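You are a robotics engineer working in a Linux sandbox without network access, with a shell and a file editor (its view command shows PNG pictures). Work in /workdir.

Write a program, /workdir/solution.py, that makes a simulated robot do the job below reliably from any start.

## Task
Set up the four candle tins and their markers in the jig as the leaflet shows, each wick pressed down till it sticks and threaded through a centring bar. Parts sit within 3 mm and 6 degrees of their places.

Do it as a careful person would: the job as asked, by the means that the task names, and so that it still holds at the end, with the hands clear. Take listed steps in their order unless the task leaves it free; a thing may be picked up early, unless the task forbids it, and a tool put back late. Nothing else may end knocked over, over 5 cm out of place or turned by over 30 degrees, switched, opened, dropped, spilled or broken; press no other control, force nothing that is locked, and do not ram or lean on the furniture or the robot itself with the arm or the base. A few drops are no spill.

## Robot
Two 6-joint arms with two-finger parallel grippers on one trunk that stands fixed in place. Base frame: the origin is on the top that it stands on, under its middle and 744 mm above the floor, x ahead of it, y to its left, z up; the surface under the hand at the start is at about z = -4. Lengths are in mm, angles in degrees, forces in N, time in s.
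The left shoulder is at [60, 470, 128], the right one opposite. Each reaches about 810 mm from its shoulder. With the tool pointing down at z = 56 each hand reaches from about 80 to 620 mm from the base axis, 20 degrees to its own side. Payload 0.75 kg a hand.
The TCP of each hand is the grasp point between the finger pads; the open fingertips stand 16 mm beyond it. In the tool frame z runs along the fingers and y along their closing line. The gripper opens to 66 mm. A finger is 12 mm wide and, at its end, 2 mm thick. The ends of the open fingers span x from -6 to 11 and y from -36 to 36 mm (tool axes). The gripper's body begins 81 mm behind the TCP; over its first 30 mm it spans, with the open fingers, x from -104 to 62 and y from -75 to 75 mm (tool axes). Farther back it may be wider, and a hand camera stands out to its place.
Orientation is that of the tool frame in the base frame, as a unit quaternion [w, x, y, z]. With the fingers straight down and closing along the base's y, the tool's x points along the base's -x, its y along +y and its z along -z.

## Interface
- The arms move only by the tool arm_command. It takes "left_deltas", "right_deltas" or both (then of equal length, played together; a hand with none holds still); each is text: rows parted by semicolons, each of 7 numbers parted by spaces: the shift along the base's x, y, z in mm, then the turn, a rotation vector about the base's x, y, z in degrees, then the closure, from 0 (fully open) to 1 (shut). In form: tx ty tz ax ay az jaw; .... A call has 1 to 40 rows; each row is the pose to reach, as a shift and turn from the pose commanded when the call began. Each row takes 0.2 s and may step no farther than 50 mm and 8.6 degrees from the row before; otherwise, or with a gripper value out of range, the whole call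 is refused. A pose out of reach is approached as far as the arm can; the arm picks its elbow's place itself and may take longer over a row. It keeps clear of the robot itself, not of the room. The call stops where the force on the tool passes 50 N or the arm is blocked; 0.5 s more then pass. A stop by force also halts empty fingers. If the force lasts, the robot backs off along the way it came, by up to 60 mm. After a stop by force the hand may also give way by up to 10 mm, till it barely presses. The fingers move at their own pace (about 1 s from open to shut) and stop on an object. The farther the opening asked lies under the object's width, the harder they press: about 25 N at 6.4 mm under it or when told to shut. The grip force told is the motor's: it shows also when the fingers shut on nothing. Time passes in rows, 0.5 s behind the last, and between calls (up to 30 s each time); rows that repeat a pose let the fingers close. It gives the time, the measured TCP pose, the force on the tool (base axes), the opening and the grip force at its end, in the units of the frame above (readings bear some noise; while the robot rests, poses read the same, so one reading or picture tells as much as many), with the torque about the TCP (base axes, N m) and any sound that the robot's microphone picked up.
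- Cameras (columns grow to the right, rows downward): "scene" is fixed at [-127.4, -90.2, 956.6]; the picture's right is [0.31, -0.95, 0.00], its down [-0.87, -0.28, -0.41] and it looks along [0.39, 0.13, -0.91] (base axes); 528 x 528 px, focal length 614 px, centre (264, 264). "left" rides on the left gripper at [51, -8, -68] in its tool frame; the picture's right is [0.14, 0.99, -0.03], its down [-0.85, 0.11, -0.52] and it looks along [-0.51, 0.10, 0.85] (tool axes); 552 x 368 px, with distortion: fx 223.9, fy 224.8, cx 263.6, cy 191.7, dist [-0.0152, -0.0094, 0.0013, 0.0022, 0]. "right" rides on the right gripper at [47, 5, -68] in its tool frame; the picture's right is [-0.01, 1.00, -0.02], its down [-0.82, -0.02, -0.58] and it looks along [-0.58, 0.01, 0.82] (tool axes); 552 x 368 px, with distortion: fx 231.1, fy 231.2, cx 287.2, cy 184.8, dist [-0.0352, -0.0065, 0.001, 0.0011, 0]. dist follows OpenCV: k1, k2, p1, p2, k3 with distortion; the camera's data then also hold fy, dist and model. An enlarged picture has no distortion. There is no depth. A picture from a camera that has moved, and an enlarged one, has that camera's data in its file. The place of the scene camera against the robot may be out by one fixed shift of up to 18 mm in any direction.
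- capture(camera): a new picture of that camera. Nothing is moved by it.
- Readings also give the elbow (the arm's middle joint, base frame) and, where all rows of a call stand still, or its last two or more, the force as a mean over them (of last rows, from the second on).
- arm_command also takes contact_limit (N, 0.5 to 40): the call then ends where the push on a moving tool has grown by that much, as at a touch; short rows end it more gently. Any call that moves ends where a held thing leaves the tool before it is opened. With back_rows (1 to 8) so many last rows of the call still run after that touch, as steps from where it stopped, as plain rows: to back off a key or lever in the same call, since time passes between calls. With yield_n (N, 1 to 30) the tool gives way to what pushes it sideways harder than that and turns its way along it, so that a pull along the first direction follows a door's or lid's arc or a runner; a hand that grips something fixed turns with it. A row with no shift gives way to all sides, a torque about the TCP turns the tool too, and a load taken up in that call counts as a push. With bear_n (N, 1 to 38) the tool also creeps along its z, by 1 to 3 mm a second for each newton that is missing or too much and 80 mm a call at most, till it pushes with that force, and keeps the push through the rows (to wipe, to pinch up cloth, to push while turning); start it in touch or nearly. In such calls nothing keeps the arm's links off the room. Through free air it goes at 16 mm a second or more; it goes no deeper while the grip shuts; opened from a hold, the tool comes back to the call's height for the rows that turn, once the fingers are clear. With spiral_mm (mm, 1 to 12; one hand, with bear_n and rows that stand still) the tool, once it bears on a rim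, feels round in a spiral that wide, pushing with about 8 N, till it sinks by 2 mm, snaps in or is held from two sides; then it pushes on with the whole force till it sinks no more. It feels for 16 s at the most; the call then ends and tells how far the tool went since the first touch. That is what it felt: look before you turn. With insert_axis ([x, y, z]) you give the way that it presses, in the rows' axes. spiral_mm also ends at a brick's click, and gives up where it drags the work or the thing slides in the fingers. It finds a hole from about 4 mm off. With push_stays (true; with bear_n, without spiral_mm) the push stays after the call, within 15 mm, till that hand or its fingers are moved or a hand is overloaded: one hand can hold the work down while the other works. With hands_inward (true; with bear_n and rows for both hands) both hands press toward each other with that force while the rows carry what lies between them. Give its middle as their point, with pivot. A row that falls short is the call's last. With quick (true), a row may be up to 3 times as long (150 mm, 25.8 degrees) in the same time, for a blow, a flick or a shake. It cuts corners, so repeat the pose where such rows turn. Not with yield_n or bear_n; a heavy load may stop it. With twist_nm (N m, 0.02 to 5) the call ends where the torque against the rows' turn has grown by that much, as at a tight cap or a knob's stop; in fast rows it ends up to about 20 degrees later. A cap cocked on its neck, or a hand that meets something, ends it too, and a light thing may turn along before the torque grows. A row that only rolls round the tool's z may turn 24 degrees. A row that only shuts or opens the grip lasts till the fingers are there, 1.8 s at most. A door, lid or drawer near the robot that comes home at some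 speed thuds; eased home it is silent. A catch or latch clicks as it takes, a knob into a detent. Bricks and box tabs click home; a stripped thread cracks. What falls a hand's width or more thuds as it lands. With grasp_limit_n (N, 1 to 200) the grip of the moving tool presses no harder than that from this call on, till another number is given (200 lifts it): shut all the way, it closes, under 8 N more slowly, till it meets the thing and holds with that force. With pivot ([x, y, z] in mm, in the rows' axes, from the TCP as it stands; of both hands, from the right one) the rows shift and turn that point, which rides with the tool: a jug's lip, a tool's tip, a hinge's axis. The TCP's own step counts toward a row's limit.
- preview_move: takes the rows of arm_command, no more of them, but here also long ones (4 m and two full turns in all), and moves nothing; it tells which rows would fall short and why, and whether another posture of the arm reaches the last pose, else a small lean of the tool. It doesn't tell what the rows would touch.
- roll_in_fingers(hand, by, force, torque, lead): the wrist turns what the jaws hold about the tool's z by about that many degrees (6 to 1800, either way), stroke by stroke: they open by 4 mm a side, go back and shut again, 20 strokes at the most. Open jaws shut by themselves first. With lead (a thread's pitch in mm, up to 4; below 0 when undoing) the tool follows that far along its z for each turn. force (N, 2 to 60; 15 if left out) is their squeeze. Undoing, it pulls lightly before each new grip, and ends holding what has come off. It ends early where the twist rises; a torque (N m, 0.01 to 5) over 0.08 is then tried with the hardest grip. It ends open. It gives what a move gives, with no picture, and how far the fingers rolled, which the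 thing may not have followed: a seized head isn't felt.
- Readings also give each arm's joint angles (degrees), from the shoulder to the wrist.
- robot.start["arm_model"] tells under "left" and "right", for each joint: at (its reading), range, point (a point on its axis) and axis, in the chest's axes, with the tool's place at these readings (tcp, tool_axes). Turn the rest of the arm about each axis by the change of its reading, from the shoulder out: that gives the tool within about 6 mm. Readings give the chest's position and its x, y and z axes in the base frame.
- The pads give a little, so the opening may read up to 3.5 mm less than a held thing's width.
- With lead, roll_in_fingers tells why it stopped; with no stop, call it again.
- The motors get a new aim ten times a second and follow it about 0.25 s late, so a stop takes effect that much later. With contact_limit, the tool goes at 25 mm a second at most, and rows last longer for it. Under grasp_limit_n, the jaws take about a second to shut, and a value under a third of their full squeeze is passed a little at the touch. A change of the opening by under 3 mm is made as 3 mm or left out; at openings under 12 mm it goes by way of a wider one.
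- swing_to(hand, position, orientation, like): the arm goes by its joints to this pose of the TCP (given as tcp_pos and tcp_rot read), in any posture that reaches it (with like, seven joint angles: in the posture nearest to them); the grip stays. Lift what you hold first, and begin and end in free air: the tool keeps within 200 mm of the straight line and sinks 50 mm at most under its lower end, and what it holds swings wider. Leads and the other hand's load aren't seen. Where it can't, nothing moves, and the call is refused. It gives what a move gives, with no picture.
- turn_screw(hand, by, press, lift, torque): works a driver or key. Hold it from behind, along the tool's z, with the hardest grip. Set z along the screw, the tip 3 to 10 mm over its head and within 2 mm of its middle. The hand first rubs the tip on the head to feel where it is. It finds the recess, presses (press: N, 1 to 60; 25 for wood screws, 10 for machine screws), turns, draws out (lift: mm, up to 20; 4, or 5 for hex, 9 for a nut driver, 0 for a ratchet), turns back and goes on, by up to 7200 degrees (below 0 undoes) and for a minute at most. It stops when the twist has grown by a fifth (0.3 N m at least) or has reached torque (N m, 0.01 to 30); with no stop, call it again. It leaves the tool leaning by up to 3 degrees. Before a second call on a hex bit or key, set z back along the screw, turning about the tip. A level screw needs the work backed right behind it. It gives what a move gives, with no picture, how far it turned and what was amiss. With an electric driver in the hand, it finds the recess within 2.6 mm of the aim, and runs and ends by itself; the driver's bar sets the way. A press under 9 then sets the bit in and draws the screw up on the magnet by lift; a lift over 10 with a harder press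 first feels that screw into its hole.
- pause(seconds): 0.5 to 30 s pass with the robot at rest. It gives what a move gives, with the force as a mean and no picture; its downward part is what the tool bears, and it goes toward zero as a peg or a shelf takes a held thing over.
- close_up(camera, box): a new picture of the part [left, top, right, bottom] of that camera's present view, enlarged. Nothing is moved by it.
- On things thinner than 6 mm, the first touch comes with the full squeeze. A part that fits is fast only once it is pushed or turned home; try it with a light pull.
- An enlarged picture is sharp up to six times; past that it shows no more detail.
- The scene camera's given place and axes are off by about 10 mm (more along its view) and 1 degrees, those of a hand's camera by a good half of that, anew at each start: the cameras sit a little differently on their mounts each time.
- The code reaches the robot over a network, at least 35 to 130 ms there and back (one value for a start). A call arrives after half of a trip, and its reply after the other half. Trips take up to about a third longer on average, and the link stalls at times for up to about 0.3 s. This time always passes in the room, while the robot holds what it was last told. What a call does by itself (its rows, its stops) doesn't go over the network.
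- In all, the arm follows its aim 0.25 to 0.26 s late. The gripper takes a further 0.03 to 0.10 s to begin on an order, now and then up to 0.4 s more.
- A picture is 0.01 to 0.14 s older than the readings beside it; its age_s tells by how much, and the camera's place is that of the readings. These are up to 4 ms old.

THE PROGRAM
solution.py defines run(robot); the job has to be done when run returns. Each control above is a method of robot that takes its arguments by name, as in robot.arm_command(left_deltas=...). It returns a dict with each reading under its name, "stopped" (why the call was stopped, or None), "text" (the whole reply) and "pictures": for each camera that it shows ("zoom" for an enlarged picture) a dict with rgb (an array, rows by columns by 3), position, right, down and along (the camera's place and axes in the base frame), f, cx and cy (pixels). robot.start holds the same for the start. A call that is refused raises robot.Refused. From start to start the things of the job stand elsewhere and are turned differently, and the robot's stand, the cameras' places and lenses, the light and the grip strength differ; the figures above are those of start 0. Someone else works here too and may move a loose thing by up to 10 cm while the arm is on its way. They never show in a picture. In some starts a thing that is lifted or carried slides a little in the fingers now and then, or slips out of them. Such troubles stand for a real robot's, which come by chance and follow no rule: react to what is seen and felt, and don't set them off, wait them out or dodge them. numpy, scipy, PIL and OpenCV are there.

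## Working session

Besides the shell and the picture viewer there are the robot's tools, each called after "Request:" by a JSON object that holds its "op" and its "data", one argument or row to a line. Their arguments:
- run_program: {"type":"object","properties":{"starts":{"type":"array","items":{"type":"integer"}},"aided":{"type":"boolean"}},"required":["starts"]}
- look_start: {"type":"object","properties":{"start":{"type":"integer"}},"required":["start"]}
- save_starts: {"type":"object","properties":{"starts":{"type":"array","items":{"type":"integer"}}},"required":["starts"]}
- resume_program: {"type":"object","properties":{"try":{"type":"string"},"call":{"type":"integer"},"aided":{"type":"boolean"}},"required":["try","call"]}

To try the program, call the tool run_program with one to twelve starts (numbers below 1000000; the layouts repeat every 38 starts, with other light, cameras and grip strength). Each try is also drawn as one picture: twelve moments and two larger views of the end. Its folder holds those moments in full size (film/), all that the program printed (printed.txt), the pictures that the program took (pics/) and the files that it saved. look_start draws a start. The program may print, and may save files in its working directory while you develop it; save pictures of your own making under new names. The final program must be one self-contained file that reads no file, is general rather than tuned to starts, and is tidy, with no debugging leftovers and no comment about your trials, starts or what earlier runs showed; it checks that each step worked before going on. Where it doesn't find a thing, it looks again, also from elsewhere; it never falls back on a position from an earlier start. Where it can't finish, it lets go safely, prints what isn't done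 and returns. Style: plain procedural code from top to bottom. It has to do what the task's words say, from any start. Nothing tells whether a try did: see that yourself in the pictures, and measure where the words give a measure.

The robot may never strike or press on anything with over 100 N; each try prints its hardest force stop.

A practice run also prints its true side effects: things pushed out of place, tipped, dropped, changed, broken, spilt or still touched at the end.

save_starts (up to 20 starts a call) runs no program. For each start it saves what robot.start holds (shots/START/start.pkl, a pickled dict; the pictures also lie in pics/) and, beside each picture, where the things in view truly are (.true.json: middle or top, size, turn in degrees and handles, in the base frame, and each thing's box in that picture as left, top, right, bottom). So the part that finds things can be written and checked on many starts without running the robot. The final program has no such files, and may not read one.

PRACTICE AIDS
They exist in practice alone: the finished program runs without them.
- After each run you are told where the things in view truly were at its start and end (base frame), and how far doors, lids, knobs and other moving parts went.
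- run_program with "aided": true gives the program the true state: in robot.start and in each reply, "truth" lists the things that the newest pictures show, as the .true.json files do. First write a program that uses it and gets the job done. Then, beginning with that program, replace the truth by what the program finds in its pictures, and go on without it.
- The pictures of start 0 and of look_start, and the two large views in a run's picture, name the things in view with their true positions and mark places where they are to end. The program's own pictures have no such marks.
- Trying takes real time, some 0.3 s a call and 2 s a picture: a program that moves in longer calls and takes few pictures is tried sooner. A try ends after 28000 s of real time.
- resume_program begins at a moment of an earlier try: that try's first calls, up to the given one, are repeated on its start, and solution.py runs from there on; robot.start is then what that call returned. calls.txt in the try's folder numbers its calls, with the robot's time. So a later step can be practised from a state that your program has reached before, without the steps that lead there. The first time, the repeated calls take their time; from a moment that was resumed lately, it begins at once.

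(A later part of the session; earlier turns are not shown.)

```bash
cd /workdir && cat src/40_shapes.py src/50_fit.py src/60_travel.py
```

```text
# ---------------------------------------------------------------- the kit's shapes

# Sizes are those of a kit of scale 1; the scale of the kit at hand is measured.
# The jig's frame lies in the middle of its top, with x toward the marker holes.
JIG_HALF = np.array([115.0, 85.0])
JIG_HEIGHT, POCKET_RADIUS, POCKET_DEPTH, HOLE_RADIUS = 30.0, 28.1, 11.6, 5.1
POCKETS = [(x, y) for y in (45, -45) for x in (-70, 20)]
HOLES = [(88, 45), (88, -45)]
BOARD_HALF, BOARD_HEIGHT = np.array([95.0, 125.0]), 18.0
# A part's frame lies in its middle, with z up as it sits in the jig. Each kind is a list of convex pieces.
BAR_FOOT = np.r_[box((14.5, 21), (-6.5, 6.5), -8), box((14.5, 23.8), (-6.5, 6.5), -3)]
CORNERS = {
    "tin": [lathe((25, -21), (27.3, -19), (27.6, 21))],
    "tin wall": [carry(turn("z", angle + np.array([0, 22.5, 45])), box((26, 27.6), 0, (-21, 21))).reshape(-1, 3)
                 for angle in range(0, 360, 45)],
    "marker": [lathe((9.5, -7.5), (11, -6), (11, 14.3), (8, 18.5)), lathe((3, -18.5), (4.7, -16.5), (4.7, -7.5))],
    "wick": [lathe((1.4, -36.5), (1.4, 38)), lathe((7.5, -38), (7.5, -36.5))],
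    "bar": [np.r_[box((-36, 36), (-9, 9), -3), box((-36, 36), (-9, 9), 8)], BAR_FOOT, BAR_FOOT * [-1, 1, 1]],
    "jig": [box((-115, 115), (-85, 85), (-JIG_HEIGHT, 0))],
    "board": [box((-95, 95), (-125, 125), (-BOARD_HEIGHT, 0))],
    "leaflet": [np.r_[box((0, 193), (-210, 210), 0), box(141, (-210, 210), 265)]],
}


def scale_of(kind):
    return 1.0 if kind == "leaflet" else WORLD["scale"]


def line_edge(start, end, outward, spacing=3.0):
    """An edge is an array of samples, each with place, direction and outward direction."""
    start, end = np.array(start, float), np.array(end, float)
    count = max(2, int(norm(end - start) / spacing))
    places = start + (end - start) * ((np.arange(count) + 0.5) / count)[:, None]
    return np.stack(np.broadcast_arrays(places, end - start, outward), 1)


def ring_edge(corners, spacing=3.0):
    corners = np.array(corners, float)
    return np.concatenate([line_edge(a, b, a + b - 2 * corners.mean(0), spacing)
                           for a, b in zip(corners, np.roll(corners, 1, 0))])


def rectangle(half, z=0.0):
    return np.c_[np.array(half) * [[1, 1], [-1, 1], [-1, -1], [1, -1]], np.full(4, z)]


def circle_edge(centre, radius, count):
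    frames = turn("z", np.arange(count) * 360 / count)[:, :3]
    return np.stack([centre + radius * frames[..., 0], frames[..., 1], frames[..., 0]], 1)


def jig_edges(eye):
    """The jig's edges as seen from the eye. Outward is from lit wood to the darker side."""
    edges = [ring_edge(rectangle(JIG_HALF), 4)]
    for centre in POCKETS + HOLES:
        rim = circle_edge([*centre, 0], *((POCKET_RADIUS, 48) if centre in POCKETS else (HOLE_RADIUS, 20)))
        rim = rim[np.sum((rim[:, 0] - eye) * rim[:, 2], 1) > 0.15 * eye[2]]
        edges.append(rim * [[1], [1], [-1]])
        if centre in POCKETS:
            floor = rim - [[0, 0, POCKET_DEPTH], [0, 0, 0], [0, 0, 0]]
            exits = floor[:, 0] + (eye - floor[:, 0]) * POCKET_DEPTH / (eye[2] + POCKET_DEPTH)
            edges.append(floor[norm(exits[:, :2] - centre, axis=1) < POCKET_RADIUS - 1.5])
    return np.concatenate(edges)


def flank_edges(eye, radius, low, high, spacing=3.0):
    """The two outlines of a cylinder round the z axis."""
    angle = np.degrees(np.arccos(radius / max(norm(eye[:2]), radius)))
    ways = turn("z", heading(eye) + np.array([angle, -angle]))[:, :3, 0]
    spacing /= max(norm(unit(eye)[:2]), 0.1)
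    return np.concatenate([line_edge(radius * way + [0, 0, low], radius * way + [0, 0, high], way, spacing) for way in ways])


def half_of(eye, circle, side):
    """The near (1) or the far (-1) half of a circle."""
    return circle[np.sum((eye - circle[:, 0]) * circle[:, 2], 1) * side > 0]


def end_edge(eye, radius, z, count, facing):
    """What shows of the circle that ends a cylinder, where that end faces up (1) or down (-1)."""
    edge = circle_edge([0, 0, z], radius, count)
    return edge if (eye[2] - z) * facing > 0 else half_of(eye, edge, 1)


def seen_through(eye, edge, radius, z):
    """Which samples of an edge are seen through a circle round the z axis."""
    rays = eye - edge[:, 0]
    part = (z - edge[:, 0, 2]) / (rays[:, 2] + 1e-9)
    return (part > 0) & (norm(edge[:, 0, :2] + rays[:, :2] * part[:, None], axis=1) < radius)


def tin_edges(eye):
    floor = np.r_[circle_edge([0, 0, -18.8], 26, 10), circle_edge([0, 0, -19.5], 12.4, 16)]
    face = circle_edge([0, 0, 20.8], 25.4, 40) if eye[2] > 0 else circle_edge([0, 0, -21], 25, 40)
    return np.r_[flank_edges(eye, 27.15, -19, 18), end_edge(eye, 27.4, 20.1, 48, 1), end_edge(eye, 27.15, -19, 48, -1),
                 face, floor[seen_through(eye, floor, 24.5, 21)]]


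def marker_edges(eye):
    peg = np.r_[flank_edges(eye, 4.7, -16.5, -8, 1.5), end_edge(eye, 3, -18.5, 8, -1)]
    shoulder = half_of(eye, circle_edge([0, 0, 14.3], 11, 28), -1)
    shoulder = shoulder[np.sum((eye - shoulder[:, 0]) * (shoulder[:, 2] + [0, 0, 0.72]), 1) > 0]
    return np.r_[flank_edges(eye, 11, -6, 14, 2), end_edge(eye, 8, 18.5, 24, 1), end_edge(eye, 11, -6, 32, -1),
                 shoulder, peg[~seen_through(eye, peg, 11.5, -6)]]


def wick_edges(eye):
    return np.r_[flank_edges(eye, 1.4, -31, 38), end_edge(eye, 7.5, -36.5, 24, 1), half_of(eye, circle_edge([0, 0, 37.7], 1.3, 12), -np.sign(eye[2] - 38))]


def block_edges(corners, spacing):
    """The twelve edges of a block, from the four corners of its bottom and the four of its top."""
    low, high = corners[[0, 1, 3, 2]], corners[[4, 5, 7, 6]]
    edges = np.concatenate([ring_edge(low, spacing), ring_edge(high, spacing)] + [line_edge(a, b, a, spacing) for a, b in zip(low, high)])
    edges[:, 2] = (edges[:, 0] - corners.mean(0)) / np.ptp(corners, axis=0)
    return edges


BAR_EDGES = np.concatenate([block_edges(corners, 3.5) for corners in CORNERS["bar"]])
BAR_EDGES = BAR_EDGES[(BAR_EDGES[:, 0, 2] != -3) | (BAR_EDGES[:, 2, 2] < 0)]
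BAR_PIECES = [(solid(corners), shift()) for corners in CORNERS["bar"]]


def bar_edges(eye):
    hole = circle_edge([0, 0, 8.01], 2.4, 10) if eye[2] > 0 else circle_edge([0, 0, -3.01], 5.8, 14)
    edges = np.r_[BAR_EDGES, hole] if abs(unit(eye)[2]) > 0.25 else BAR_EDGES
    return edges[~hidden(eye, edges[:, 0] + 0.2 * edges[:, 2], BAR_PIECES)]


def board_edges(eye):
    return ring_edge(rectangle(BOARD_HALF), 8)


def leaflet_edges(eye):
    return ring_edge([[0, -210, 1], [0, 210, 1], [141, 210, 265], [141, -210, 265]], 12)


EDGES = {"jig": jig_edges, "tin": tin_edges, "marker": marker_edges, "wick": wick_edges, "bar": bar_edges,
         "board": board_edges, "leaflet": leaflet_edges}


# ---------------------------------------------------------------- fitting shapes to edges

def slopes(view, red_only):
    """The picture's gradient: of the red of lit wood, or of whichever colour changes most."""
    if ("slopes", red_only) not in view:
        image = view["rgb"] / 120 if red_only else np.log(view["rgb"] + 14)
        image = cv2.GaussianBlur(image, (0, 0), 0.7 if red_only else 1.0)
        both = np.stack([cv2.Sobel(image, -1, 1, 0), cv2.Sobel(image, -1, 0, 1)], -1) / 8
        channel = np.argmax(np.sum(both ** 2, -1), -1) * (not red_only)
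        view["slopes", red_only] = np.take_along_axis(both, channel[..., None, None], 2)[:, :, 0]
    return view["slopes", red_only]


def screened(view, points, screens=()):
    """Which points the robot itself, or the solids in screens, hide from a view."""
    eye = view["pose"][:3, 3]
    return hidden(eye, points, view["screens"]) | hidden(eye, points + 3 * unit(eye - points), screens)


def seen_edges(kind, pose, view, screens):
    """The samples of a shape's edges that a view shows, past the fingers and the solids in screens.

    Gives their places and normals in the shape's frame, and the picture's step for a mm along each normal.
    """
    eye = carry(inv(pose), view["pose"][:3, 3])
    edges = EDGES[kind](eye / scale_of(kind)) * scale_of(kind)
    if screens is not None:
        places = carry(pose, edges[:, 0])
        edges = edges[inside(view, project(view, places), 4) & ~screened(view, places, screens)]
    points = edges[:, 0]
    normals = unit(np.cross(edges[:, 1], points - eye))
    normals *= np.where(np.sum(normals * edges[:, 2], 1) < 0, -1, 1)[:, None]
    return points, normals, np.diff(project(view, carry(pose, [points, points + 0.1 * normals])), axis=0)[0] * 10


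def match_edges(kind, pose, view, reach, screens):
    """Seeks the picture's edge across each sample of the shape's edges, up to reach mm away.

    Gives, in the shape's frame, the samples, their normals, how far off the edge lies (nan if none
    was found) and the size of a pixel there.
    """
    points, normals, across = seen_edges(kind, pose, view, screens)
    pixels = project(view, carry(pose, points))
    pixel = 1 / (norm(across, axis=1) + 1e-9)
    if len(points) == 0:
        return points, normals, pixel, pixel
    limit = np.clip(reach / pixel, 2, 60)[:, None]
    steps = np.arange(-np.ceil(limit.max()) - 1, np.ceil(limit.max()) + 1.5)
    slope = sample(slopes(view, kind == "jig"), pixels[:, None] + unit(across)[:, None] * steps[:, None])
    fall = -np.einsum("nsk,nk->ns", slope, unit(across))
    askew = abs(np.einsum("nsk,nk->ns", slope, unit(across)[:, ::-1] * [1, -1]))[:, 1:-1]
    fall = fall if kind == "jig" else abs(fall)
    before, here, after = fall[:, :-2], fall[:, 1:-1], fall[:, 2:]
    peaks = (here >= before) & (here > after) & (here > 2 * askew) & (here > (0.05 if kind == "jig" else 0.018))
    merit = peaks * np.sqrt(abs(here)) * np.maximum(1 - 0.6 * (steps[1:-1] / limit) ** 2, 0) * (abs(steps[1:-1]) <= limit)
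    best = np.arange(len(points)), merit.argmax(1)
    offset = steps[1:-1][best[1]] + 0.5 * (before - after)[best] / np.minimum((before - 2 * here + after)[best], -1e-9)
    return points, normals, np.where(merit[best] > 0, offset * pixel, np.nan), pixel


def fit(kind, pose, views, reaches, leeway=(50, 50, 50, 30, 30, 30), screens=(), expected=None):
    """Moves a shape onto its edges in the views. Gives its pose and the share of its edges that were met.

    The leeway tells how far it may lie from where it's expected, along and about its own axes. Each view
    may also be shifted as a whole, by about its slack.
    """
    expected, share = pose if expected is None else expected, 0.0
    prior = 1 / np.square(np.r_[leeway, np.repeat([view["slack"] for view in views], 3)])
    shifts = np.zeros((len(views), 3))
    for reach in reaches:
        matches = [match_edges(kind, pose @ shift(*by), view, reach, screens) for view, by in zip(views, shifts)]
        points, normals, offsets, pixel = map(np.concatenate, zip(*matches))
        found = np.isfinite(offsets)
        if found.sum() < 8:
            return pose, 0.0
        effect = np.c_[normals, np.radians(np.cross(points, normals)), block_diag(*[match[1] for match in matches])][found]
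        offsets, grain = offsets[found], 0.5 * pixel[found] + (0.1 if kind == "jig" else 0.25)
        drift, step = np.r_[to_vector(inv(expected) @ pose), shifts.ravel()], 0 * prior
        for width in (1.0, 0.6, 0.4, 0.25, 0.25):
            weights = (1 + ((offsets - effect @ step) / np.maximum(width * reach, grain)) ** 2) ** -2
            weights = weights / np.maximum(2 * grain, 0.5 * reach) ** 2
            step = np.linalg.solve(effect.T @ (effect * weights[:, None]) + np.diag(prior),
                                   effect.T @ (weights * offsets) - prior * drift)
        pose, shifts = pose @ to_pose(step[:6]), shifts + step[6:].reshape(-1, 3)
        share = np.sum(abs(offsets - effect @ step) < 1.4 * grain) / max(len(points), 20)
    return pose, share


def covered(view, screens=()):
    """Where the picture shows the hand's own fingers or one of the screens, or is at its border."""
    pixels = np.stack(np.meshgrid(*[np.arange(1.5, size, 4) for size in view["size"]]), -1)
    rays = np.c_[(pixels.reshape(-1, 2) - view["centre"]) / view["f"], np.ones(pixels.size // 2)]
    mask = np.uint8(screened(view, carry(view["pose"], 1000 * rays), screens)).reshape(pixels.shape[:2])
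    mask = cv2.resize(cv2.dilate(mask, None), tuple(view["size"]), interpolation=cv2.INTER_NEAREST)
    return np.pad(mask[1:-1, 1:-1], 1, constant_values=1) > 0


def edge_distances(view):
    """For eight directions, how many quarter pixels away the nearest edge of that direction is. 255 is unknown."""
    if "distances" not in view:
        slope = slopes(view, False)
        grain = np.clip(cv2.medianBlur(np.uint8(np.minimum(norm(slope, axis=2), 0.2) * 1000), 41), 6, 22) / 1000
        edges = cv2.Canny(*np.int16(np.moveaxis(slope, -1, 0) / grain * 100), 200, 350, L2gradient=True) > 0
        maps = [cv2.distanceTransform(np.uint8(~edges | ((heading(slope) - 22.5 * (way - 1)) % 180 > 45)), cv2.DIST_L2, 3)
                for way in range(8)]
        view["distances"] = np.uint8(np.where(covered(view), 255, np.minimum(np.array(maps), 63.5) * 4))
    return view["distances"]


def agreement(kind, pose, moves, views, tolerance, screens=None, stride=1):
    """For each small move of a shape, how many more of its edge samples lie near edges of the views than not."""
    total = np.zeros(len(moves))
    for view in views:
        if not inside(view, project(view, pose[:3, 3]), -250 if kind in ("board", "leaflet") else -40):
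            continue
        points, _, across = (values[::stride] for values in seen_edges(kind, pose, view, screens))
        if len(points):
            worth = np.maximum(1 - (np.arange(256) / 4 / (1 + tolerance * norm(across, axis=1).mean())) ** 2, 0) - 0.45
            worth[255] = 0
            seen = np.tensordot(np.float32(inv(view["pose"]) @ pose @ moves)[:, :3], np.float32(np.insert(points, 3, 1, 1).T), 1)
            columns, rows = (np.clip(seen[:, axis] / np.maximum(seen[:, 2], 1) * view["f"] + float(view["centre"][axis] + 0.5),
                                     0, float(view["size"][axis] - 1)).astype(np.int32) for axis in (0, 1))
            ways = np.round(heading(across) / 22.5).astype(int) % 8
            total += worth[edge_distances(view)[ways, rows, columns]].sum(1)
    return total


def track(kind, pose, views, leeway, screens=()):
    """Finds a shape near a pose, by trying ever smaller moves. Gives its pose and the share of its edges met."""
    leeway, start = np.array(leeway, float), pose
    for part in (1, 0.7, 0.5, 0.35, 0.25, 0.15):
        moves = to_pose(np.r_[np.zeros((1, 6)), WORLD["dice"].normal(0, 0.6 * part * leeway, (250, 6))])
        drift = np.sum((to_vector(inv(start) @ pose @ moves) / leeway) ** 2, 1)
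        merit = agreement(kind, pose, moves, views, max(0.8, 0.9 * part * leeway[:3].max()), screens)
        pose = pose @ moves[np.argmax(merit - 0.3 * drift)]
    return fit(kind, pose, views, np.array([1.3, 1, 0.8]) * max(1, leeway[:3].max() / 6), leeway, screens, start)


def rough_matches(kind, views, poses, moves, tolerance):
    """Each of the poses after the move that suits the views best, the best of them first."""
    merits = np.array([agreement(kind, pose, moves, views, tolerance, stride=2) for pose in poses])
    return (poses @ moves[merits.argmax(1)])[np.argsort(-merits.max(1))]


# ---------------------------------------------------------------- getting about, and looking

SAFE_HEIGHT = 125   # over the table; there the fingers pass over any part, even one that has been moved unseen


def route_cost(hand, corners):
    """The length of a joint path, with a surcharge where it passes close to things. Infinite if it's blocked."""
    arm = ARMS[hand]
    if joint_margin(np.array(corners[1:])).min() < -2:
        return np.inf
    path = np.concatenate([np.linspace(a, b, int(norm((b - a) * [3, 3, 3, 1.5, 1.5, 1]) / 6) + 2)
                           for a, b in zip(corners, corners[1:])])
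    free = clearance(hand, path, arm["width"], arm["held"])
    tcps = tool_pose(hand, path)[:, :3, 3]
    needed = np.minimum(*(free[end] - 3 + 0.1 * np.maximum(norm(tcps - tcps[end], axis=1) - 60, 0) for end in (0, -1)))
    if (free < np.minimum(needed, 15)).any():
        return np.inf
    skimming = norm(np.diff(tcps[:, :2], axis=0), axis=1) @ (tcps[1:, 2] < WORLD["table"] + SAFE_HEIGHT)
    return len(path) + np.sum(np.maximum(32 - free, 0) ** 2) / 25 + skimming / 2


def travel(hand, tool, pace=38):
    """Takes the tool to a pose by a free way. False if there is none, or if the move was broken off."""
    start, end = ARMS[hand]["joints"], joints_for(hand, tool)
    rises, falls = ([joints_for(hand, shift(z=z) @ pose) for z in (40, 80, 130)] for pose in (tool_pose(hand), tool))
    routes = [[start, end]]
    costs = [route_cost(hand, routes[0])]
    if costs[0] > norm((end - start) * [3, 3, 3, 1.5, 1.5, 1]) / 6 + 6:
        routes += [[start, via, end] for via in rises + falls] + [[start, a, b, end] for a in rises for b in falls]
        costs = [route_cost(hand, route) for route in routes]
    if np.isinf(min(costs)):
        vias = np.linspace((start + end) / 2, joints_for(hand, parking(hand)), 100)
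        vias += WORLD["dice"].normal([0, -10, 0, 0, 0, 0], [15, 15, 20, 15, 15, 30], vias.shape)
        routes = [[start, *rises[count % 4:][:1], via, *falls[count // 4 % 4:][:1], end] for count, via in enumerate(vias)]
        costs = [route_cost(hand, route) for route in routes]
    if np.isinf(min(costs)):
        return False
    route = routes[np.argmin(costs)]
    return follow(hand, [row for leg in zip(route, route[1:]) for row in timed(hand, leg, pace)], rest=1)


def viewpoints(hand, target, nearest, farthest, count):
    """Random postures, well clear of things, in which the hand's camera sees the target past the fingers."""
    arm = ARMS[hand]
    low, high = [-170, -48, -22, -0.45, -0.3, nearest], [170, 18, 22, -0.28, 0.3, farthest]
    yaw, pitch, roll, up, side, distance = WORLD["dice"].uniform(low, high, (12 * count, 6)).T
    ahead = carry(arm["mount"], unit(np.c_[side, up, np.ones(len(up))]) * distance[:, None])
    joints = joints_for(hand, shift(*target) @ pointing(heading(target - arm["shoulder"]) + yaw, pitch, roll) @ shift(*-ahead.T))
    joints = joints[(joint_margin(joints) > 3) & (tool_pose(hand, joints)[:, 2, 3] > WORLD["table"] + SAFE_HEIGHT)][:count]
    return joints[clearance(hand, joints, 66) > 35]


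def face(hand, target, earlier, distance, slant=33):
    """Brings the camera to see a place from a side other than that of the earlier views. False if there's no way."""
    joints = viewpoints(hand, target, 0.85 * distance, 1.35 * distance, 400)
    eyes = camera_pose(hand, tool_pose(hand, joints))[:, :3, 3]
    askew = abs(angle_between(eyes - target, UP) - slant)
    novelty = np.min([np.full(len(eyes), 48)] + [angle_between(eyes - target, v["pose"][:3, 3] - target) for v in earlier], 0)
    merit = novelty - 0.8 * np.maximum(askew - 7, 0) - 0.08 * norm(joints - ARMS[hand]["joints"], axis=1)
    merit -= 40 * hidden(eyes, target + 45 * unit(eyes - target), surroundings() + other_arm_solids(hand))
    return any(travel(hand, tool_pose(hand, joints[index])) for index in np.argsort(-merit)[:4])


def nearer_hand(point):
    return min(HANDS, key=lambda hand: norm(point - ARMS[hand]["shoulder"]))


def parking(hand):
    """A tool pose to the side, from where the camera watches the middle of the table."""
    return shift(240, -370 * SIDE[hand], 200) @ pointing(75 * SIDE[hand], 12)


def park(*hands):
    for hand in hands:
        if norm(joints_for(hand, parking(hand)) - ARMS[hand]["joints"]) > 8:
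            travel(hand, parking(hand))


def look_round(target, margin, count, distance=230):
    """Pictures of a place from several sides, by the nearer hand."""
    hand, views = nearer_hand(target), []
    park(OTHER[hand])
    for _ in range(count):
        if face(hand, target, views, distance):
            views.append(shoot(hand, target, margin))
    return views
```

```bash
cd /workdir && cat src/70_calib.py src/75_find.py
```

```text
# ---------------------------------------------------------------- finding the jig, and calibrating on it

def jig_corners():
    return carry(WORLD["jig"], np.c_[JIG_HALF * [[1, 1], [-1, 1], [-1, -1], [1, -1]], np.zeros(4)] * WORLD["scale"])


def from_above(view, image, frame, half, step):
    """The image as it would look from straight above the frame's x-y plane, and where it is known."""
    x, y = np.meshgrid(np.arange(-half, half + 1, step), np.arange(-half, half + 1, step))
    points = carry(frame, np.c_[x.ravel(), y.ravel(), 0 * x.ravel()])
    pixels = project(view, points)
    return sample(image, pixels).reshape(x.shape), (inside(view, pixels) & ~screened(view, points)).reshape(x.shape)


def best_rectangle(plan, frame, step, half_size, yaws):
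    """The pose of the rectangle that is highest in the plan just inside its border and lowest just outside."""
    count = int(norm(half_size + 12) / step)
    grid = np.stack(np.meshgrid(*[np.arange(-count, count + 1) * step] * 2), -1)
    results = []
    for yaw in yaws:
        beyond = (abs(grid @ turn("z", yaw)[:2, :2]) - half_size).max(-1)
        inner, outer = (beyond > -18) & (beyond <= 0), (beyond > 0) & (beyond < 12)
        scores = cv2.filter2D(np.float32(plan), -1, np.float32(inner / inner.sum() - outer / outer.sum()),
                              borderType=cv2.BORDER_CONSTANT)
        _, score, _, place = cv2.minMaxLoc(scores)
        results.append((score, frame @ shift(*(np.array(place) - len(plan) // 2) * step) @ turn("z", yaw)))
    return max(results, key=lambda result: result[0])


def spot_jig(view, guess, half, yaws, least_share=0.66):
    """The jig's pose in one view, sought round a guess, or None."""
    red, green, blue = np.moveaxis(cv2.GaussianBlur(view["rgb"], (0, 0), 1), -1, 0)
    plan, known = from_above(view, 2.5 * red - green - blue, guess, half, 3)
    if known.sum() < 2000:
        return None
    low, high = np.percentile(plan[known], (20, 96))
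    plan = np.clip((plan - low) / (high - low + 1) * 4 - 2, -1, 1) * known
    _, pose = best_rectangle(plan, guess, 3, JIG_HALF * WORLD["scale"], yaws)
    fits = [fit("jig", pose @ turn("z", flip), [view], (14, 9, 6, 3, 2, 1, 1))
            for flip in ((0, 180) if np.ptp(yaws) > 90 else (0,))]
    pose, share = max(fits, key=lambda result: result[1])
    return pose if share > least_share else None


def find_jig():
    for pitch, sweep in ((14, 0), (0, 0), (26, 0), (14, 25), (14, -25), (32, 15)):
        for hand in HANDS:
            yaw = (62 + sweep) * SIDE[hand]
            travel(hand, shift(*ARMS[hand]["shoulder"][:2], 280) @ turn("z", yaw) @ shift(x=440) @ pointing(0, pitch))
            middle = shift(300, 40, WORLD["table"] + JIG_HEIGHT)
            WORLD["jig"] = spot_jig(shoot(hand, middle[:3, 3], 300), middle, 330, np.arange(0, 180, 4))
            park(hand)
            if WORLD["jig"] is not None:
                return True
    return False


def calibration_poses(hand):
    """Tool poses that look at the jig, each as unlike the earlier ones as it can be."""
    low, high = [-130, -35, -20, -0.3, -0.3, 200], [130, 25, 20, 0.0, 0.3, 340]
    yaw, pitch, roll, up, side, distance = np.random.default_rng(0).uniform(low, high, (6000, 6)).T
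    centre = WORLD["jig"][:3, 3]
    target = ARMS[hand]["mount"][:3, 3] + unit(np.c_[up, side, np.ones(len(up))]) * distance[:, None]
    tools = shift(*centre) @ pointing(heading(centre - ARMS[hand]["shoulder"]) + yaw, pitch, roll) @ shift(*-target.T)
    wrists = carry(tools, [0, 0, -150])
    tools = tools[(joint_margin(joints_for(hand, tools)) > 3) & (tools[:, 2, 3] > 125)
                  & (abs(tools[:, 0, 3] - 275) < 145) & (abs(wrists[:, 0] - 285) < 135)]
    joints = joints_for(hand, tools)
    joints = (joints - joints.mean(0)) / joints.std(0)
    chosen = [norm(joints, axis=1).argmin()]
    while len(chosen) < 28:
        chosen.append(norm(joints[:, None] - joints[chosen], axis=2).min(1).argmax())
    first = sorted(chosen[1:CALIBRATION_VIEWS], key=lambda index: joints[index, 5])
    return tools[chosen[:1] + first + chosen[CALIBRATION_VIEWS:]]


CALIBRATION_VIEWS = 14
# How far the joints' zeros, the camera on its mount and the arm's foot may be off.
ARM_ERRORS = np.array([1.2, 0.7, 0.7, 3, 2, 3, 6, 6, 9, 0.5, 0.5, 0.5, 4, 4, 1.5, 0.6, 0.6])


def calibration_misses(values, sightings, jig):
    """Takes on the values for jig, scale and arms, and tells how well the sightings then agree."""
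    WORLD.update(jig=jig @ shift(*values[:3]) @ turn("z", values[3]), scale=1 + values[4] / 100)
    misses = [values[5:]]
    for hand, errors in zip(HANDS, values[5:].reshape(2, -1) * ARM_ERRORS):
        arm = ARMS[hand]
        arm.update(offsets=errors[:6], lens_error=to_pose(errors[6:12]),
                   base=shift(*arm["shoulder"]) @ to_pose(np.r_[errors[12:], 0]))
        joints, mounts, seen = map(np.array, zip(*sightings[hand]))
        seen[:, :3, 3] *= WORLD["scale"]
        miss = inv(WORLD["jig"]) @ tool_pose(hand, joints) @ mounts @ arm["lens_error"] @ seen
        miss = np.c_[miss[:, :3, 3], Rotation.from_matrix(miss[:, :3, :3]).as_rotvec(degrees=True)]
        misses.append((miss / [0.2, 0.2, 0.2, 0.07, 0.07, 0.03]).ravel())
    return np.concatenate(misses)


def calibrate():
    """Looks at the jig from many sides to learn the arms' true geometry and the kit's scale."""
    jig = WORLD["jig"] = level(WORLD["jig"], WORLD["table"] + JIG_HEIGHT)
    sightings = {hand: [] for hand in HANDS}
    for hand in HANDS:
        for tool in calibration_poses(hand):
            if len(sightings[hand]) < CALIBRATION_VIEWS and travel(hand, tool):
                view = shoot(hand, jig_corners(), 25)
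                pose = spot_jig(view, WORLD["jig"], 210, np.arange(-9, 10, 3))
                if pose is not None:
                    WORLD["jig"] = pose
                    seen = inv(view["pose"]) @ pose
                    seen[:3, 3] /= WORLD["scale"]
                    sightings[hand].append((view["joints"], view["mount"], seen))
        park(hand)
        WORLD["jig"] = jig
        if len(sightings[hand]) < 8:
            return False
    values = least_squares(calibration_misses, np.zeros(39), method="lm", args=(sightings, jig)).x
    values = least_squares(calibration_misses, values, loss="cauchy", f_scale=3, x_scale="jac", args=(sightings, jig)).x
    misses = calibration_misses(values, sightings, jig)
    WORLD["table"] = WORLD["jig"][2, 3] - JIG_HEIGHT * WORLD["scale"]
    return np.percentile(abs(misses), 80) < 3 and abs(values[5:]).max() < 6


# ---------------------------------------------------------------- finding the things on the table

# For each sort of part: how many there are, the weights of log red, green and blue in which it stands out
# from what lies round it, and its width and length. The last word of a sort is its kind.
SORTS = {
    "gold tin": (2, (0.7, 0, -0.7), 56, 56),
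    "black tin": (2, (0.7, -1.8, 0.5), 56, 56),
    "purple marker": (1, (0.3, -1, 0.7), 22, 30),
    "yellow marker": (1, (0, 0.8, -0.8), 22, 30),
    "bar": (4, (1.4, -1.55, 0), 20, 72),
    "wick": (4, (0.8, 0.5, -0.4), 3, 76),
}
# How far a rough match may be off, along and about the thing's own axes.
LEEWAY = {"tin": (4, 4, 4, 10, 10, 0.1), "marker": (4, 4, 4, 12, 12, 0.1), "wick": (4, 4, 4, 6, 6, 0.1),
          "bar": (4, 4, 4, 14, 7, 7), "board": (10, 10, 1, 0.3, 0.3, 4), "leaflet": (10, 10, 1, 0.3, 0.3, 3)}
GOOD_SHARE = 0.47


def things(*sorts):
    return [thing for thing in WORLD["things"] if thing["sort"] in sorts or thing["kind"] in sorts]


def loose(*sorts):
    return [thing for thing in things(*sorts) if "seat" not in thing]


def forget(thing):
    WORLD["things"] = [other for other in WORLD["things"] if other is not thing]


def warmth_of(kind, pose, views):
    """How much more red, or for a marker green, than blue a part shows, as a log ratio."""
    points = carry(pose, lathe((20, 10), (12, 0), (20, -10)) if kind == "tin" else lathe((6, 12), (6, 0)))
    colours = np.concatenate([sample(view["rgb"], project(view, points))[
        inside(view, project(view, points)) & ~screened(view, points)] for view in views] + [[(1, 1, 1)]])
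    red, green, blue = np.log(colours.T + 3)
    return np.percentile((red if kind == "tin" else green) - blue, 70)


def is_cord(pose, views):
    """Whether a pale line runs along a wick in two of the views, for any straight edge suits its shape."""
    line, screens = carry(pose, box(0, 0, np.arange(-24, 35, 4))), surroundings()
    values = [sample(contrast(view, "wick"), project(view, line))[~screened(view, line, screens)] for view in views]
    return sum(np.sum(value > 0.4) > max(0.6 * len(value), 3) for value in values) >= 2


def sort_tins():
    """Once all tins are known, the gold ones are the warmer ones, whatever the light."""
    if len(things("tin")) == 4:
        golds = 2 - len(things("gold tin")) + len(loose("gold tin"))
        for rank, tin in enumerate(sorted(loose("tin"), key=lambda tin: -tin["warmth"])):
            tin["sort"] = "gold tin" if rank < golds else "black tin"


def is_free(kind, poses):
    """Whether a thing could be there without being in another, or being one that is known already."""
    solids = [(TABLE, shift(z=WORLD["table"]))] + standing_solids("board", "leaflet", kind)
    core = solid(box(*[(-1, 1)] * 3))
    return (gaps(thing_solids(kind, poses), solids) > -6) & (gaps([(core, poses)], standing_solids(kind)) > 0)


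def note(kind, pose, share, views):
    """Adds a thing that has been found to the world, if the find is sound."""
    thing = dict(kind=kind, sort=kind, pose=pose, warmth=warmth_of(kind, pose, views))
    if kind == "tin":
        thing["sort"] = "gold tin" if thing["warmth"] > 0.5 else "black tin"
    if kind == "marker":
        thing["sort"] = "yellow marker" if thing["warmth"] > 0.3 else "purple marker"
    if share < GOOD_SHARE or not is_free(kind, pose[None])[0] or kind == "wick" and not is_cord(pose, views):
        return None
    WORLD["things"].append(thing)
    sort_tins()
    return thing


def sweep(kind, count, views, places, yaws, heights, cell, step):
    """Seeks upright things of a kind in square cells round the places, till there are so many."""
    if len(things(kind)) < count:
        steps = np.arange(-cell / 2, cell / 2, step)
        poses = (shift(*places.T, WORLD["table"])[:, None] @ turn("z", yaws)).reshape(-1, 4, 4)
        for pose in rough_matches(kind, views, poses, shift(*box(steps, steps, heights).T), step)[:40]:
            if len(things(kind)) < count and all(norm((other["pose"] - pose)[:3, 3]) > 4 * step for other in things(kind)):
                note(kind, *track(kind, pose, views, LEEWAY[kind], standing_solids("jig", "leaflet", "tin")), views)


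def attitudes(kind):
    """Orientations spread over all the ways in which a part may lie."""
    if kind == "bar":
        poses = [turn("z", yaw) @ turn("y", pitch) @ turn("x", roll) for yaw in range(0, 180, 12)
                 for pitch in (-26, -13, 0, 13, 26) for roll in (-90, -25, 0, 25, 90, 180)]
        return np.r_[poses, turn("z", np.arange(0, 360, 20)) @ turn("y", 90)]
    step = {"tin": 18, "marker": 22.5, "wick": 10}[kind]
    return np.concatenate([turn("z", np.linspace(0, 360, int(360 / step * np.sin(np.radians(tilt))) + 1, False)) @ turn("y", tilt)
                           for tilt in np.arange(0, 121 if kind == "wick" else 181, step)])


def identify(kind, place, views):
    """Seeks a part near a place, whichever way it lies, and notes it."""
    screens = surroundings()
    views = [view for view in views if inside(view, project(view, place), 15) and not screened(view, place[None])[0]]
    views = sorted(views, key=lambda view: norm(view["pose"][:3, 3] - place) / view["f"])[:5]
    if len(views) < 2:
        return None
    moves = box(*[np.arange(-32, 33, 4)] * 3)
    spread = norm(moves / {"bar": (22, 15, 15), "wick": (15, 15, 34)}.get(kind, 17), axis=1)
    rough = rough_matches(kind, views, shift(*place) @ attitudes(kind), shift(*moves[spread < 1].T), 4)
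    rough = rough[np.argsort(~is_free(kind, shift(z=3) @ rough), kind="stable")[:14]]
    for _ in range(2):
        finds = [track(kind, pose, views, LEEWAY[kind], screens) for pose in rough]
        # A tin's bottom looks much like its rim, so it has to match clearly better to count as upside down.
        pose, share = max(finds, key=lambda find: agreement(kind, find[0], shift([0]), views, 0.8, screens)[0]
                          - 14 * len(views) * (kind == "tin" and find[0][2, 2] < -0.5) + 999 * is_free(kind, find[0][None])[0])
        twins = pose @ turn("x", np.array([90, 180, 270] if kind == "bar" else [180, 180]))
        rough = [pose, pose, *twins, *rough_matches(kind, views, twins, shift(*moves[spread < 1].T / 2), 3)]
    return note(kind, pose, share, views)


def contrast(view, sort):
    """How much each pixel stands out in the way that this sort of part does, from 0 to 1; nan where it can't tell."""
    _, weights, width, _ = SORTS[sort]
    image = cv2.GaussianBlur(np.log(view["rgb"] + 5) @ np.float32(weights), (0, 0), 1)
    size = int((2 * width + 8) * view["f"] / (1.2 * view["pose"][2, 3])) + 3
    image = cv2.morphologyEx(image, cv2.MORPH_TOPHAT, np.ones((size, size), np.uint8))
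    image = np.clip(cv2.dilate(image - np.median(image), None) / 0.4, 0, 1)
    image[covered(view, fixed_solids()[1:3] + standing_solids("leaflet"))] = np.nan
    return image


def hunt(sort, views, middle, radius):
    """Takes a close look wherever the views agree on the colour of a sort of part, till none is missing."""
    count, _, width, length = SORTS[sort]
    if len(things(sort)) >= count:
        return
    steps = np.array([3, 3, 4] if sort == "wick" else [5, 5, 5])
    low = np.r_[np.maximum(middle[:2] - radius, (-80, -540)), WORLD["table"] + 3]
    high = np.r_[np.minimum(middle[:2] + radius, (660, 560)), WORLD["table"] + 80]
    places = np.stack(np.meshgrid(*map(np.arange, low, high, steps), indexing="ij"), -1)
    total, seen = np.zeros((2,) + places.shape[:3], np.float32)
    for view in views:
        pixels = project(view, places)
        shown = inside(view, pixels)
        values = sample(np.log(contrast(view, sort) + 0.1), pixels[shown])
        total[shown] += np.nan_to_num(values)
        seen[shown] += np.isfinite(values)
    votes = np.maximum(np.exp((total - 1) / (seen + 0.5)) - 0.25, 0) * (seen > 1)
    votes = np.maximum(votes - 1.5 * gaussian_filter(votes, (0.9 * width + 6) / steps * [1, 1, 0]), 0)
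    known, failed = (surroundings() if sort == "wick" else standing_solids(*LEEWAY, "jig") + fixed_solids()), 0
    while len(things(sort)) < count and failed < 6:
        for body, pose in known:
            near = (votes > 0) & (norm(places - carry(pose, body["middle"]), axis=-1) < body["radius"] + 20)
            gap = beyond(body, carry(inv(pose), places[near])).max(1)
            votes[near] *= gap > 1 if body["radius"] > 100 else np.clip((gap - 4) / min(width, 16), 0, 1)
        blurred = gaussian_filter(votes, np.array([length / 4, length / 4, width / 5 + 2]) / steps, mode="constant")
        if blurred.max() <= 0:
            break
        place = places[np.unravel_index(blurred.argmax(), votes.shape)]
        found = identify(sort.split()[-1], place, look_round(place, 65, 3))
        known = thing_solids(found["kind"], found["pose"]) if found else []
        if not found:
            votes[norm(places - place, axis=-1) < length / 2] = 0
            failed += 1


def examine(part):
    """Takes a close look at a part. Gives it as it lies now, or None if it isn't there."""
    views = look_round(part["pose"][:3, 3], 65, 3)
    forget(part)
    return identify(part["kind"], part["pose"][:3, 3], views)


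def survey():
    """Looks over the whole table and finds anew what lies outside the jig. True if nothing is missing."""
    tiles = [(150, 130), (420, 130), (420, 390), (150, 390), (150, -110), (420, -110), (420, -350), (150, -350)]
    views = [view for x, y in tiles for view in look_round(np.array([x, y, WORLD["table"] + 25]), 150, 3, 320)]
    if not things("leaflet"):
        views += look_round(np.array([560, 50, WORLD["table"] + 60]), 300, 3, 380)
    for thing in loose("board", *SORTS):
        forget(thing)
    sweep("leaflet", 1, views, np.array([(500, 50)]), np.arange(-18, 19, 3), 0, 340, 10)
    sweep("board", 2, views, np.array([(320, 310), (320, -220)]), np.arange(0, 180, 5), BOARD_HEIGHT * WORLD["scale"], 340, 10)
    cells = box(np.arange(30, 600, 60), np.arange(-450, 520, 60), 0)[:, :2]
    sweep("tin", 4, views, cells, np.zeros(1), np.array([21, 39]) * WORLD["scale"], 60, 4)
    sweep("wick", 4, views, cells, np.zeros(1), np.array([38, 54]) * WORLD["scale"], 60, 3)
    for part in loose(*SORTS):
        examine(part)
    for sort in SORTS:
        hunt(sort, views, np.zeros(3), 700)
    return len(things("leaflet", "board")) == 3 and all(len(things(sort)) == count for sort, (count, *_) in SORTS.items())


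def seek(sort, place):
    """Looks for a part that has gone from a place: first round there, then everywhere."""
    place = np.r_[place[:2], WORLD["table"] + 25]
    hunt(sort, look_round(place, 150, 4, 300), place, 180)
    if len(things(sort)) < SORTS[sort][0]:
        survey()
```

```bash
cd /workdir && cat src/80_plan.py src/85_handle.py
```

```text
# ---------------------------------------------------------------- planning grips

PAD_X, FINGERTIP = 3.7, 16.0     # the middle of the fingers' ends in the tool frame
HOVER = 58.0                     # how far over a grip or a release the straight way down begins
# Where a part may be gripped: x and z of the spot, the closing line's turn about x, how far the
# fingertips pass the spot, the part's width there, and how much worse that grip is than the best.
GRIP_SPOTS = {
    "tin": [(0, 10, 0, 5, 55, 0), (0, 0, 0, 5, 55, 1)],
    "marker": [(0, 9, 0, 5, 22, 0), (0, 6, 0, 2, 22, 1)],
    "wick": [(0, 27, 0, 6, 2.8, 0), (0, -8, 0, 0.5, 2.8, 3), (0, -20, 0, 1, 2.8, 3)],
    "bar": [(x, 0.5, 0, 1.5, 18, abs(x) / 16) for x in (0, -12, 12, -24, 24, -33, 33)]
           + [(x, 2.5, roll, 3, 11, 1) for x in (-32, 0, 32) for roll in (-90, 90)],
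}
# How a part may be put down in between: tipped about an axis by an angle, and then turned within a span.
RESTS = {"tin": [("y", 0, 1), ("y", 90, 360)], "marker": [("y", 0, 1), ("y", 90, 360)], "wick": [("y", 0, 1), ("y", 94.6, 360)],
         "bar": [("y", 0, 180), ("y", 90, 360), ("x", 90, 360), ("x", 180, 180)]}
REGRIP_COST = 12.0


def grips(kind):
    """The ways to hold a part: the tool's poses in the part's frame, the widths and the costs."""
    scale, found = WORLD["scale"], []
    for x, z, roll, depth, width, cost in GRIP_SPOTS[kind]:
        tools = (shift(x * scale, 0, z * scale) @ turn("x", roll) @ pointing(0, np.arange(-180, 180, 10))
                 @ shift(-PAD_X, 0, depth - FINGERTIP))
        fitting = gaps(finger_solids(tools, width * scale + 1), thing_solids(kind, shift())) > 0
        found += [(tool, width * scale, cost) for tool in tools[fitting]]
    return map(np.array, zip(*found))


def spins(kind):
    """The turns that leave a part looking the same."""
    return turn("z", np.arange(0, 360, 180 if kind == "bar" else 10))


def backed(tools, distance):
    """The tool drawn back: upward, as far as that is square to the closing line."""
    closing = tools[..., :3, 1]
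    return shift(*(distance * unit(UP - closing * closing[..., 2:])).T) @ tools


def tool_costs(hand, tools, widths, without=None):
    """How awkward it is to grip or release a part with each of these tool poses. Infinite where it can't be done."""
    shape, tools = tools.shape[:-2], tools.reshape(-1, 4, 4)
    openings = np.broadcast_to(widths, shape).ravel() + 5
    lean = angle_between(tools[:, :3, 2], -UP)
    costs = np.where(lean < 64, (lean / 30) ** 2 + 10 * tools[:, 2, 1] ** 2, np.inf)
    for distance, room in ((0, 8), (HOVER, 15), (20, 8)):
        left = np.flatnonzero(np.isfinite(costs))
        joints = joints_for(hand, backed(tools[left], distance))
        margin = joint_margin(joints)
        costs[left] += np.where(margin > 1, np.maximum(1 - margin / 12, 0) ** 2, np.inf)
        left, joints = left[margin > 1], joints[margin > 1]
        free = clearance(hand, joints, openings[left], without=without)
        costs[left] += np.where(free > 0, 6 * np.maximum(1 - free / room, 0) ** 2, np.inf)
    return costs.reshape(shape)


def opening_for(hand, tool, width, without=None):
    """The opening that shares the room fairly between the fingers' inner and outer sides."""
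    openings = np.minimum(width + np.arange(5, 16, 2), 66)
    free = clearance(hand, np.tile(joints_for(hand, tool), (len(openings), 1)), openings, without=without)
    return openings[np.argmin(np.exp((width - openings) / 4) + np.exp(-free / 2))]


def grip_costs(kind, poses, tools, widths, without=None):
    """The costs for each pose of a part, each hand, each grip and each spin."""
    tools = poses[:, None, None] @ spins(kind) @ tools[:, None]
    return np.stack([tool_costs(hand, tools, widths[:, None], without) for hand in HANDS], 1)


def rests(kind):
    """Poses in which a part may be put down for a new grip, at free spots of the table and the boards."""
    spots = box(np.arange(60, 520, 20), np.arange(-340, 341, 20), WORLD["table"])
    for board in things("board"):
        upon = (abs(carry(inv(board["pose"]), spots)[:, :2]) < BOARD_HALF * WORLD["scale"] - 45).all(1)
        spots[upon, 2] = board["pose"][2, 3]
    room = gaps([(solid(lathe((42, 8), (42, 80))), shift(*spots.T))], fixed_solids()[1:] + standing_solids(), 50.0)
    chosen = []
    for index in np.argsort(abs(spots[:, 1]) - 3 * room):
        if room[index] > 4 and len(chosen) < 6 and all(norm(spots[index] - spot) > 130 for spot in chosen):
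            chosen.append(spots[index])
    poses = np.concatenate([turn("z", np.arange(0, span, 30)) @ turn(axis, angle) for axis, angle, span in RESTS[kind]])
    poses[:, 2, 3] = -carry(poses, np.concatenate(CORNERS[kind]))[..., 2].min(1) * WORLD["scale"]
    return (shift(*np.reshape(chosen, (-1, 3)).T)[:, None] @ poses).reshape(-1, 4, 4)


def plan(parts, seat):
    """Chooses which of the parts to take toward a seat, and how, by way of new grips where that is needed.

    Gives the part, the hand, the tool's pose, the grip, its width and where to put the part; None if there's no way.
    """
    kind = parts[0]["kind"]
    tools, widths, extras = grips(kind)
    taking = np.concatenate([grip_costs(kind, part["pose"][None], tools, widths, part) for part in parts]) + extras[:, None]
    targets = seat[None]
    putting = onward = grip_costs(kind, targets, tools, widths)
    if (taking.min(3) + onward.min(3)).min() > 1.5 * REGRIP_COST:
        targets = np.r_[targets, rests(kind)]
        putting = np.r_[putting, grip_costs(kind, targets[1:], tools, widths)]
        remaining = np.r_[0, np.full(len(targets) - 1, np.inf)]
        for _ in range(4):
            onward = putting + remaining[:, None, None, None]
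            remaining[1:] = REGRIP_COST + (putting[1:].min(3) + extras + onward.min((0, 3))).min((1, 2))
    total = taking + onward.min((0, 3))[..., None]
    if np.isinf(total.min()):
        return None
    part, hand, grip, spin = np.unravel_index(total.argmin(), total.shape)
    target, twist = np.unravel_index(onward[:, hand, grip].argmin(), onward[:, hand, grip].shape)
    return dict(part=parts[part], kind=kind, hand=HANDS[hand], hold=inv(tools[grip]), width=widths[grip],
                start=parts[part]["pose"] @ spins(kind)[spin], goal=targets[target] @ spins(kind)[twist], final=target == 0,
                cost=total.min())


# ---------------------------------------------------------------- taking and putting

ENTRY = {"tin": 15, "marker": 14, "wick": 6, "bar": 41}   # over its seat, where a part is about to touch


def holding(hand):
    return ARMS[hand]["width"] > 0.4


def is_at(kind, pose, goal, distance, angle):
    """Whether a part is near a goal, both in place and in the turn that matters for its kind."""
    twist = 90 - abs(90 - angle_between(pose[:3, 0], goal[:3, 0])) if kind == "bar" else 0
    return norm((pose - goal)[:3, 3]) < distance and max(angle_between(pose[:3, 2], goal[:3, 2]), twist) < angle


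def settle(hand, tool, tolerance):
    """Steers the tool to a pose, asking a little less at each try. False if something is in the way."""
    for count in range(14):
        miss = norm((tool_pose(hand) - tool) @ [PAD_X, 0, 30, 1] * [1, 1, 0.5, 0])
        if miss < tolerance * 1.12 ** count or miss > 8 or not follow(hand, [joints_for(hand, tool)]):
            break
    return miss < 2.5


def take(move):
    """Picks a part up as planned. False, with the hand empty, if it isn't where it was or the grip is wrong."""
    hand, part, kind, width = (move[key] for key in ("hand", "part", "kind", "width"))
    tool = move["start"] @ inv(move["hold"])
    park(OTHER[hand])
    opening = opening_for(hand, tool, width, part)
    set_grip(hand, opening)
    if not travel(hand, backed(tool, HOVER)):
        return False
    view = shoot(hand, part["pose"][:3, 3], 50)
    pose, share = fit(kind, part["pose"], [view], (3, 2, 1, 0.8), (0.3, 0.3, 0.3, 0.1, 0.1, 0.1), surroundings(part))
    if share < 0.4 or not is_at(kind, pose, part["pose"], 3, 3):
        return False
    tool = shift(*(pose - part["pose"])[:2, 3]) @ tool
    gripped = glide(hand, tool, learn=False) and settle(hand, tool, 0.9) and set_grip(hand, 0)
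    gripped = gripped and holding(hand) and -4 < ARMS[hand]["width"] - width < 1.5 and not WORLD["stuck"]
    if gripped:
        ARMS[hand]["held"] = dict(move, hold=shift(*carry(inv(tool_pose(hand)), tool[:3, 3]) * [1, 0, 1]) @ move["hold"])
        forget(part)
    else:
        set_grip(hand, opening)
    glide(hand, backed(tool, HOVER), 16)
    return gripped


def jig_as_seen(hand):
    """The jig's pose as this hand's camera has it from where it is, or None if the jig isn't where it was."""
    loads = [placed for other in HANDS if ARMS[other]["held"]
             for placed in thing_solids(ARMS[other]["held"]["kind"], tool_pose(other) @ ARMS[other]["held"]["hold"])]
    pose, share = fit("jig", WORLD["jig"], [shoot(hand, jig_corners(), 10)], (8, 5, 3, 2, 1, 1),
                      (2, 2, 1, 0.1, 0.1, 0.5), surroundings(things("jig")[0]) + loads)
    return pose if share > 0.5 else None


def move_jig(pose):
    """Notes a new pose for the jig and all that sits in it."""
    for thing in WORLD["things"]:
        if "seat" in thing or thing["kind"] == "jig":
            thing["pose"] = pose @ inv(WORLD["jig"]) @ thing["pose"]
    WORLD["jig"] = pose


def follow_jig(hand):
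    """Looks for the jig round where it was."""
    old, views = WORLD["jig"], []
    for _ in range(4):
        face(hand, old[:3, 3], views, 330)
        views.append(shoot(hand, old[:3, 3], 250))
        pose = spot_jig(views[-1], old, 270, np.arange(-44, 45, 4), 0.3)
        if pose is not None:
            move_jig(level(pose, old[2, 3]))
            pose = jig_as_seen(hand)
            move_jig(old if pose is None else level(pose, old[2, 3]))
        if pose is not None:
            return


def screens_for(kind, part=None):
    """What may hide a part. A wick's tab is seen down in the pocket."""
    return surroundings(part, *things("jig") * (kind == "wick"))


def sight_held(hand, correction):
    """Sees with both cameras how the part sits in the fingers. False if it isn't seen there.

    It can only slide between the pads, and is believed to have slid far only if that fits clearly better.
    """
    held, tool = ARMS[hand]["held"], tool_pose(hand)
    kind, pose, closing = held["kind"], tool @ held["hold"], abs(held["hold"][1, :3])
    own, other = (shoot(camera, pose[:3, 3], 32 if kind == "marker" else 48) for camera in (hand, OTHER[hand]))
    views = [dict(own, slack=0.3), dict(other, slack=0.7, pose=correction @ other["pose"])]
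    leeway = LEEWAY[kind] * np.r_[1 - 0.9 * closing, 0.1 + 0.9 * closing]
    finds = [fit(kind, pose, views, (3, 2, 1.3, 1, 0.8), 0.35 * leeway + 0.05, screens_for(kind))]
    finds += [track(kind, pose, views, times * leeway, screens_for(kind)) for times in (1.5, 4)]
    pose, share = finds[np.argmax([share - 0.1 * rank for rank, (_, share) in enumerate(finds)])]
    if share > 0.4:
        held["hold"] = inv(tool) @ pose
    return share > 0.4


def press(hand):
    """Pushes a wick straight down, harder and harder, till its pad is heard to stick."""
    joints = ARMS[hand]["joints"]
    torque = np.degrees(levers(joints, carry(links(joints)[-1], [PAD_X, 0, 10]))) @ UP / -1000
    for force in (4, 8, 13, 19, 26, 34):
        send(hand, [aim_for(hand, joints, np.clip(torque / 0.03, -1, 1)) + SAG * torque * force] * 6)
        if WORLD["stuck"]:
            break
    return WORLD["stuck"]


def ease_in(hand, tool, entry):
    """Lowers the part from where it's about to touch, stirring it a little if it catches. True if it went down."""
    for height in (entry - 9, -1.5) if entry > 9 else (-1.5,):
        aim = backed(tool, height)
        glide(hand, aim, 6, learn=False)
        for radius in (0.8, 1.6, None):
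            if (tool_pose(hand) - aim)[2, 3] < (2 if height > 0 else 4.5):
                break
            if radius is None:
                return False
            ring = carry(turn("z", np.arange(0, 360, 40)), [radius, 0, 0])
            follow(hand, list(joints_for(hand, shift(*np.r_[ring, [[0, 0, 0]]].T) @ aim)), learn=False)
    return True


def lower(hand, goal, final, correction):
    """One try at bringing the held part down to its goal. True if it's there, None if this grip won't do."""
    held = ARMS[hand]["held"]
    entry = ENTRY[held["kind"]] if final else 6
    for height in (HOVER, entry):
        seen = holding(hand) and (sight_held(hand, correction) or not final)
        tool = goal @ inv(held["hold"])
        joints = joints_for(hand, tool[None])
        if not seen or joint_margin(joints)[0] < -3 or clearance(hand, joints, held["width"])[0] < -2:
            return None
        if height == HOVER:
            glide(hand, backed(tool, HOVER))
            glide(hand, backed(tool, entry), learn=False)
    if not (settle(hand, backed(tool, entry), 0.5) and ease_in(hand, tool, entry)):
        return WORLD["stuck"]
    if final and held["kind"] == "wick":
        return press(hand)
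    sight_held(hand, correction)
    return is_at(held["kind"], tool_pose(hand) @ held["hold"], goal, 3.5, 5)


def let_go(hand):
    """Opens the fingers and draws them back. Gives the part, noted where it was left."""
    held, tool = ARMS[hand]["held"], tool_pose(hand)
    ARMS[hand]["held"] = None
    set_grip(hand, opening_for(hand, tool, held["width"]))
    glide(hand, backed(tool, HOVER), 16)
    WORLD["things"].append({**held["part"], "pose": tool @ held["hold"], "set down": True})
    return WORLD["things"][-1]


def put(hand, goal, final):
    """Carries the held part to a goal and lowers it there, with the other hand's camera watching."""
    held, correction = ARMS[hand]["held"], np.eye(4)
    if not (holding(hand) and travel(hand, backed(goal @ inv(held["hold"]), HOVER))):
        return False
    own_view = dict(pose=camera_pose(hand, tool_pose(hand)))
    face(OTHER[hand], goal[:3, 3] + 30 * UP, [own_view], 300, 58)
    if final:
        seen = [jig_as_seen(camera) for camera in (hand, OTHER[hand])]
        if all(pose is None or norm((pose - WORLD["jig"])[:2, 3]) > 5 for pose in seen):
            follow_jig(OTHER[hand])
            return False
        own, other = (WORLD["jig"] if pose is None else pose for pose in seen)
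        goal, correction = own @ inv(WORLD["jig"]) @ goal, own @ inv(other)
    height = tool_pose(hand)[2, 3]
    for _ in range(4):
        outcome = lower(hand, goal, final, correction)
        if outcome:
            return True
        glide(hand, shift(z=height - tool_pose(hand)[2, 3]) @ tool_pose(hand))
        if outcome is None:
            break
    return False
def drag(part):
    """Slides a part that can't be gripped to where it can, with the shut fingers pressing on its top."""
    kind, pose = part["kind"], part["pose"]
    line = pose[:3, 3] + np.outer(np.arange(50), UP)
    top = line[hidden(line + 50 * UP, line, thing_solids(kind, pose)).sum()]
    tools = pointing(np.arange(0, 360, 20)[:, None], np.array([-20, 0, 20, 40])).reshape(-1, 4, 4)
    tools = shift(*top) @ tools @ shift(-PAD_X, 0, -FINGERTIP)
    ways = shift(*carry(turn("z", np.arange(0, 360, 30) + WORLD["dice"].uniform(0, 30)), [32, 0, 0]).T)
    holds, widths, _ = grips(kind)
    ends = shift(*0.7 * ways[:, :3, 3].T) @ pose
    after = 10 * np.minimum(grip_costs(kind, ends, holds, widths, part), 30).mean((1, 2, 3))
    after += 30 * (gaps(thing_solids(kind, ways @ pose), surroundings(part)) < -2)
    costs = np.array([tool_costs(hand, tools, -5, part) + tool_costs(hand, ways[:, None] @ tools, -5, part) for hand in HANDS])
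    hand, way, tool = np.unravel_index(np.argmin(costs + after[:, None]), costs.shape)
    hand, way, end, tool = HANDS[hand], ways[way], ends[way], tools[tool]
    if np.isfinite(costs.min()) and travel(hand, backed(tool, HOVER)):
        set_grip(hand, 0)
        for aim in (backed(tool, -5), backed(way @ tool, -5), backed(way @ tool, HOVER)):
            glide(hand, aim, 8, learn=False)
        set_grip(hand, 66)
        part["pose"] = end
    return part
```

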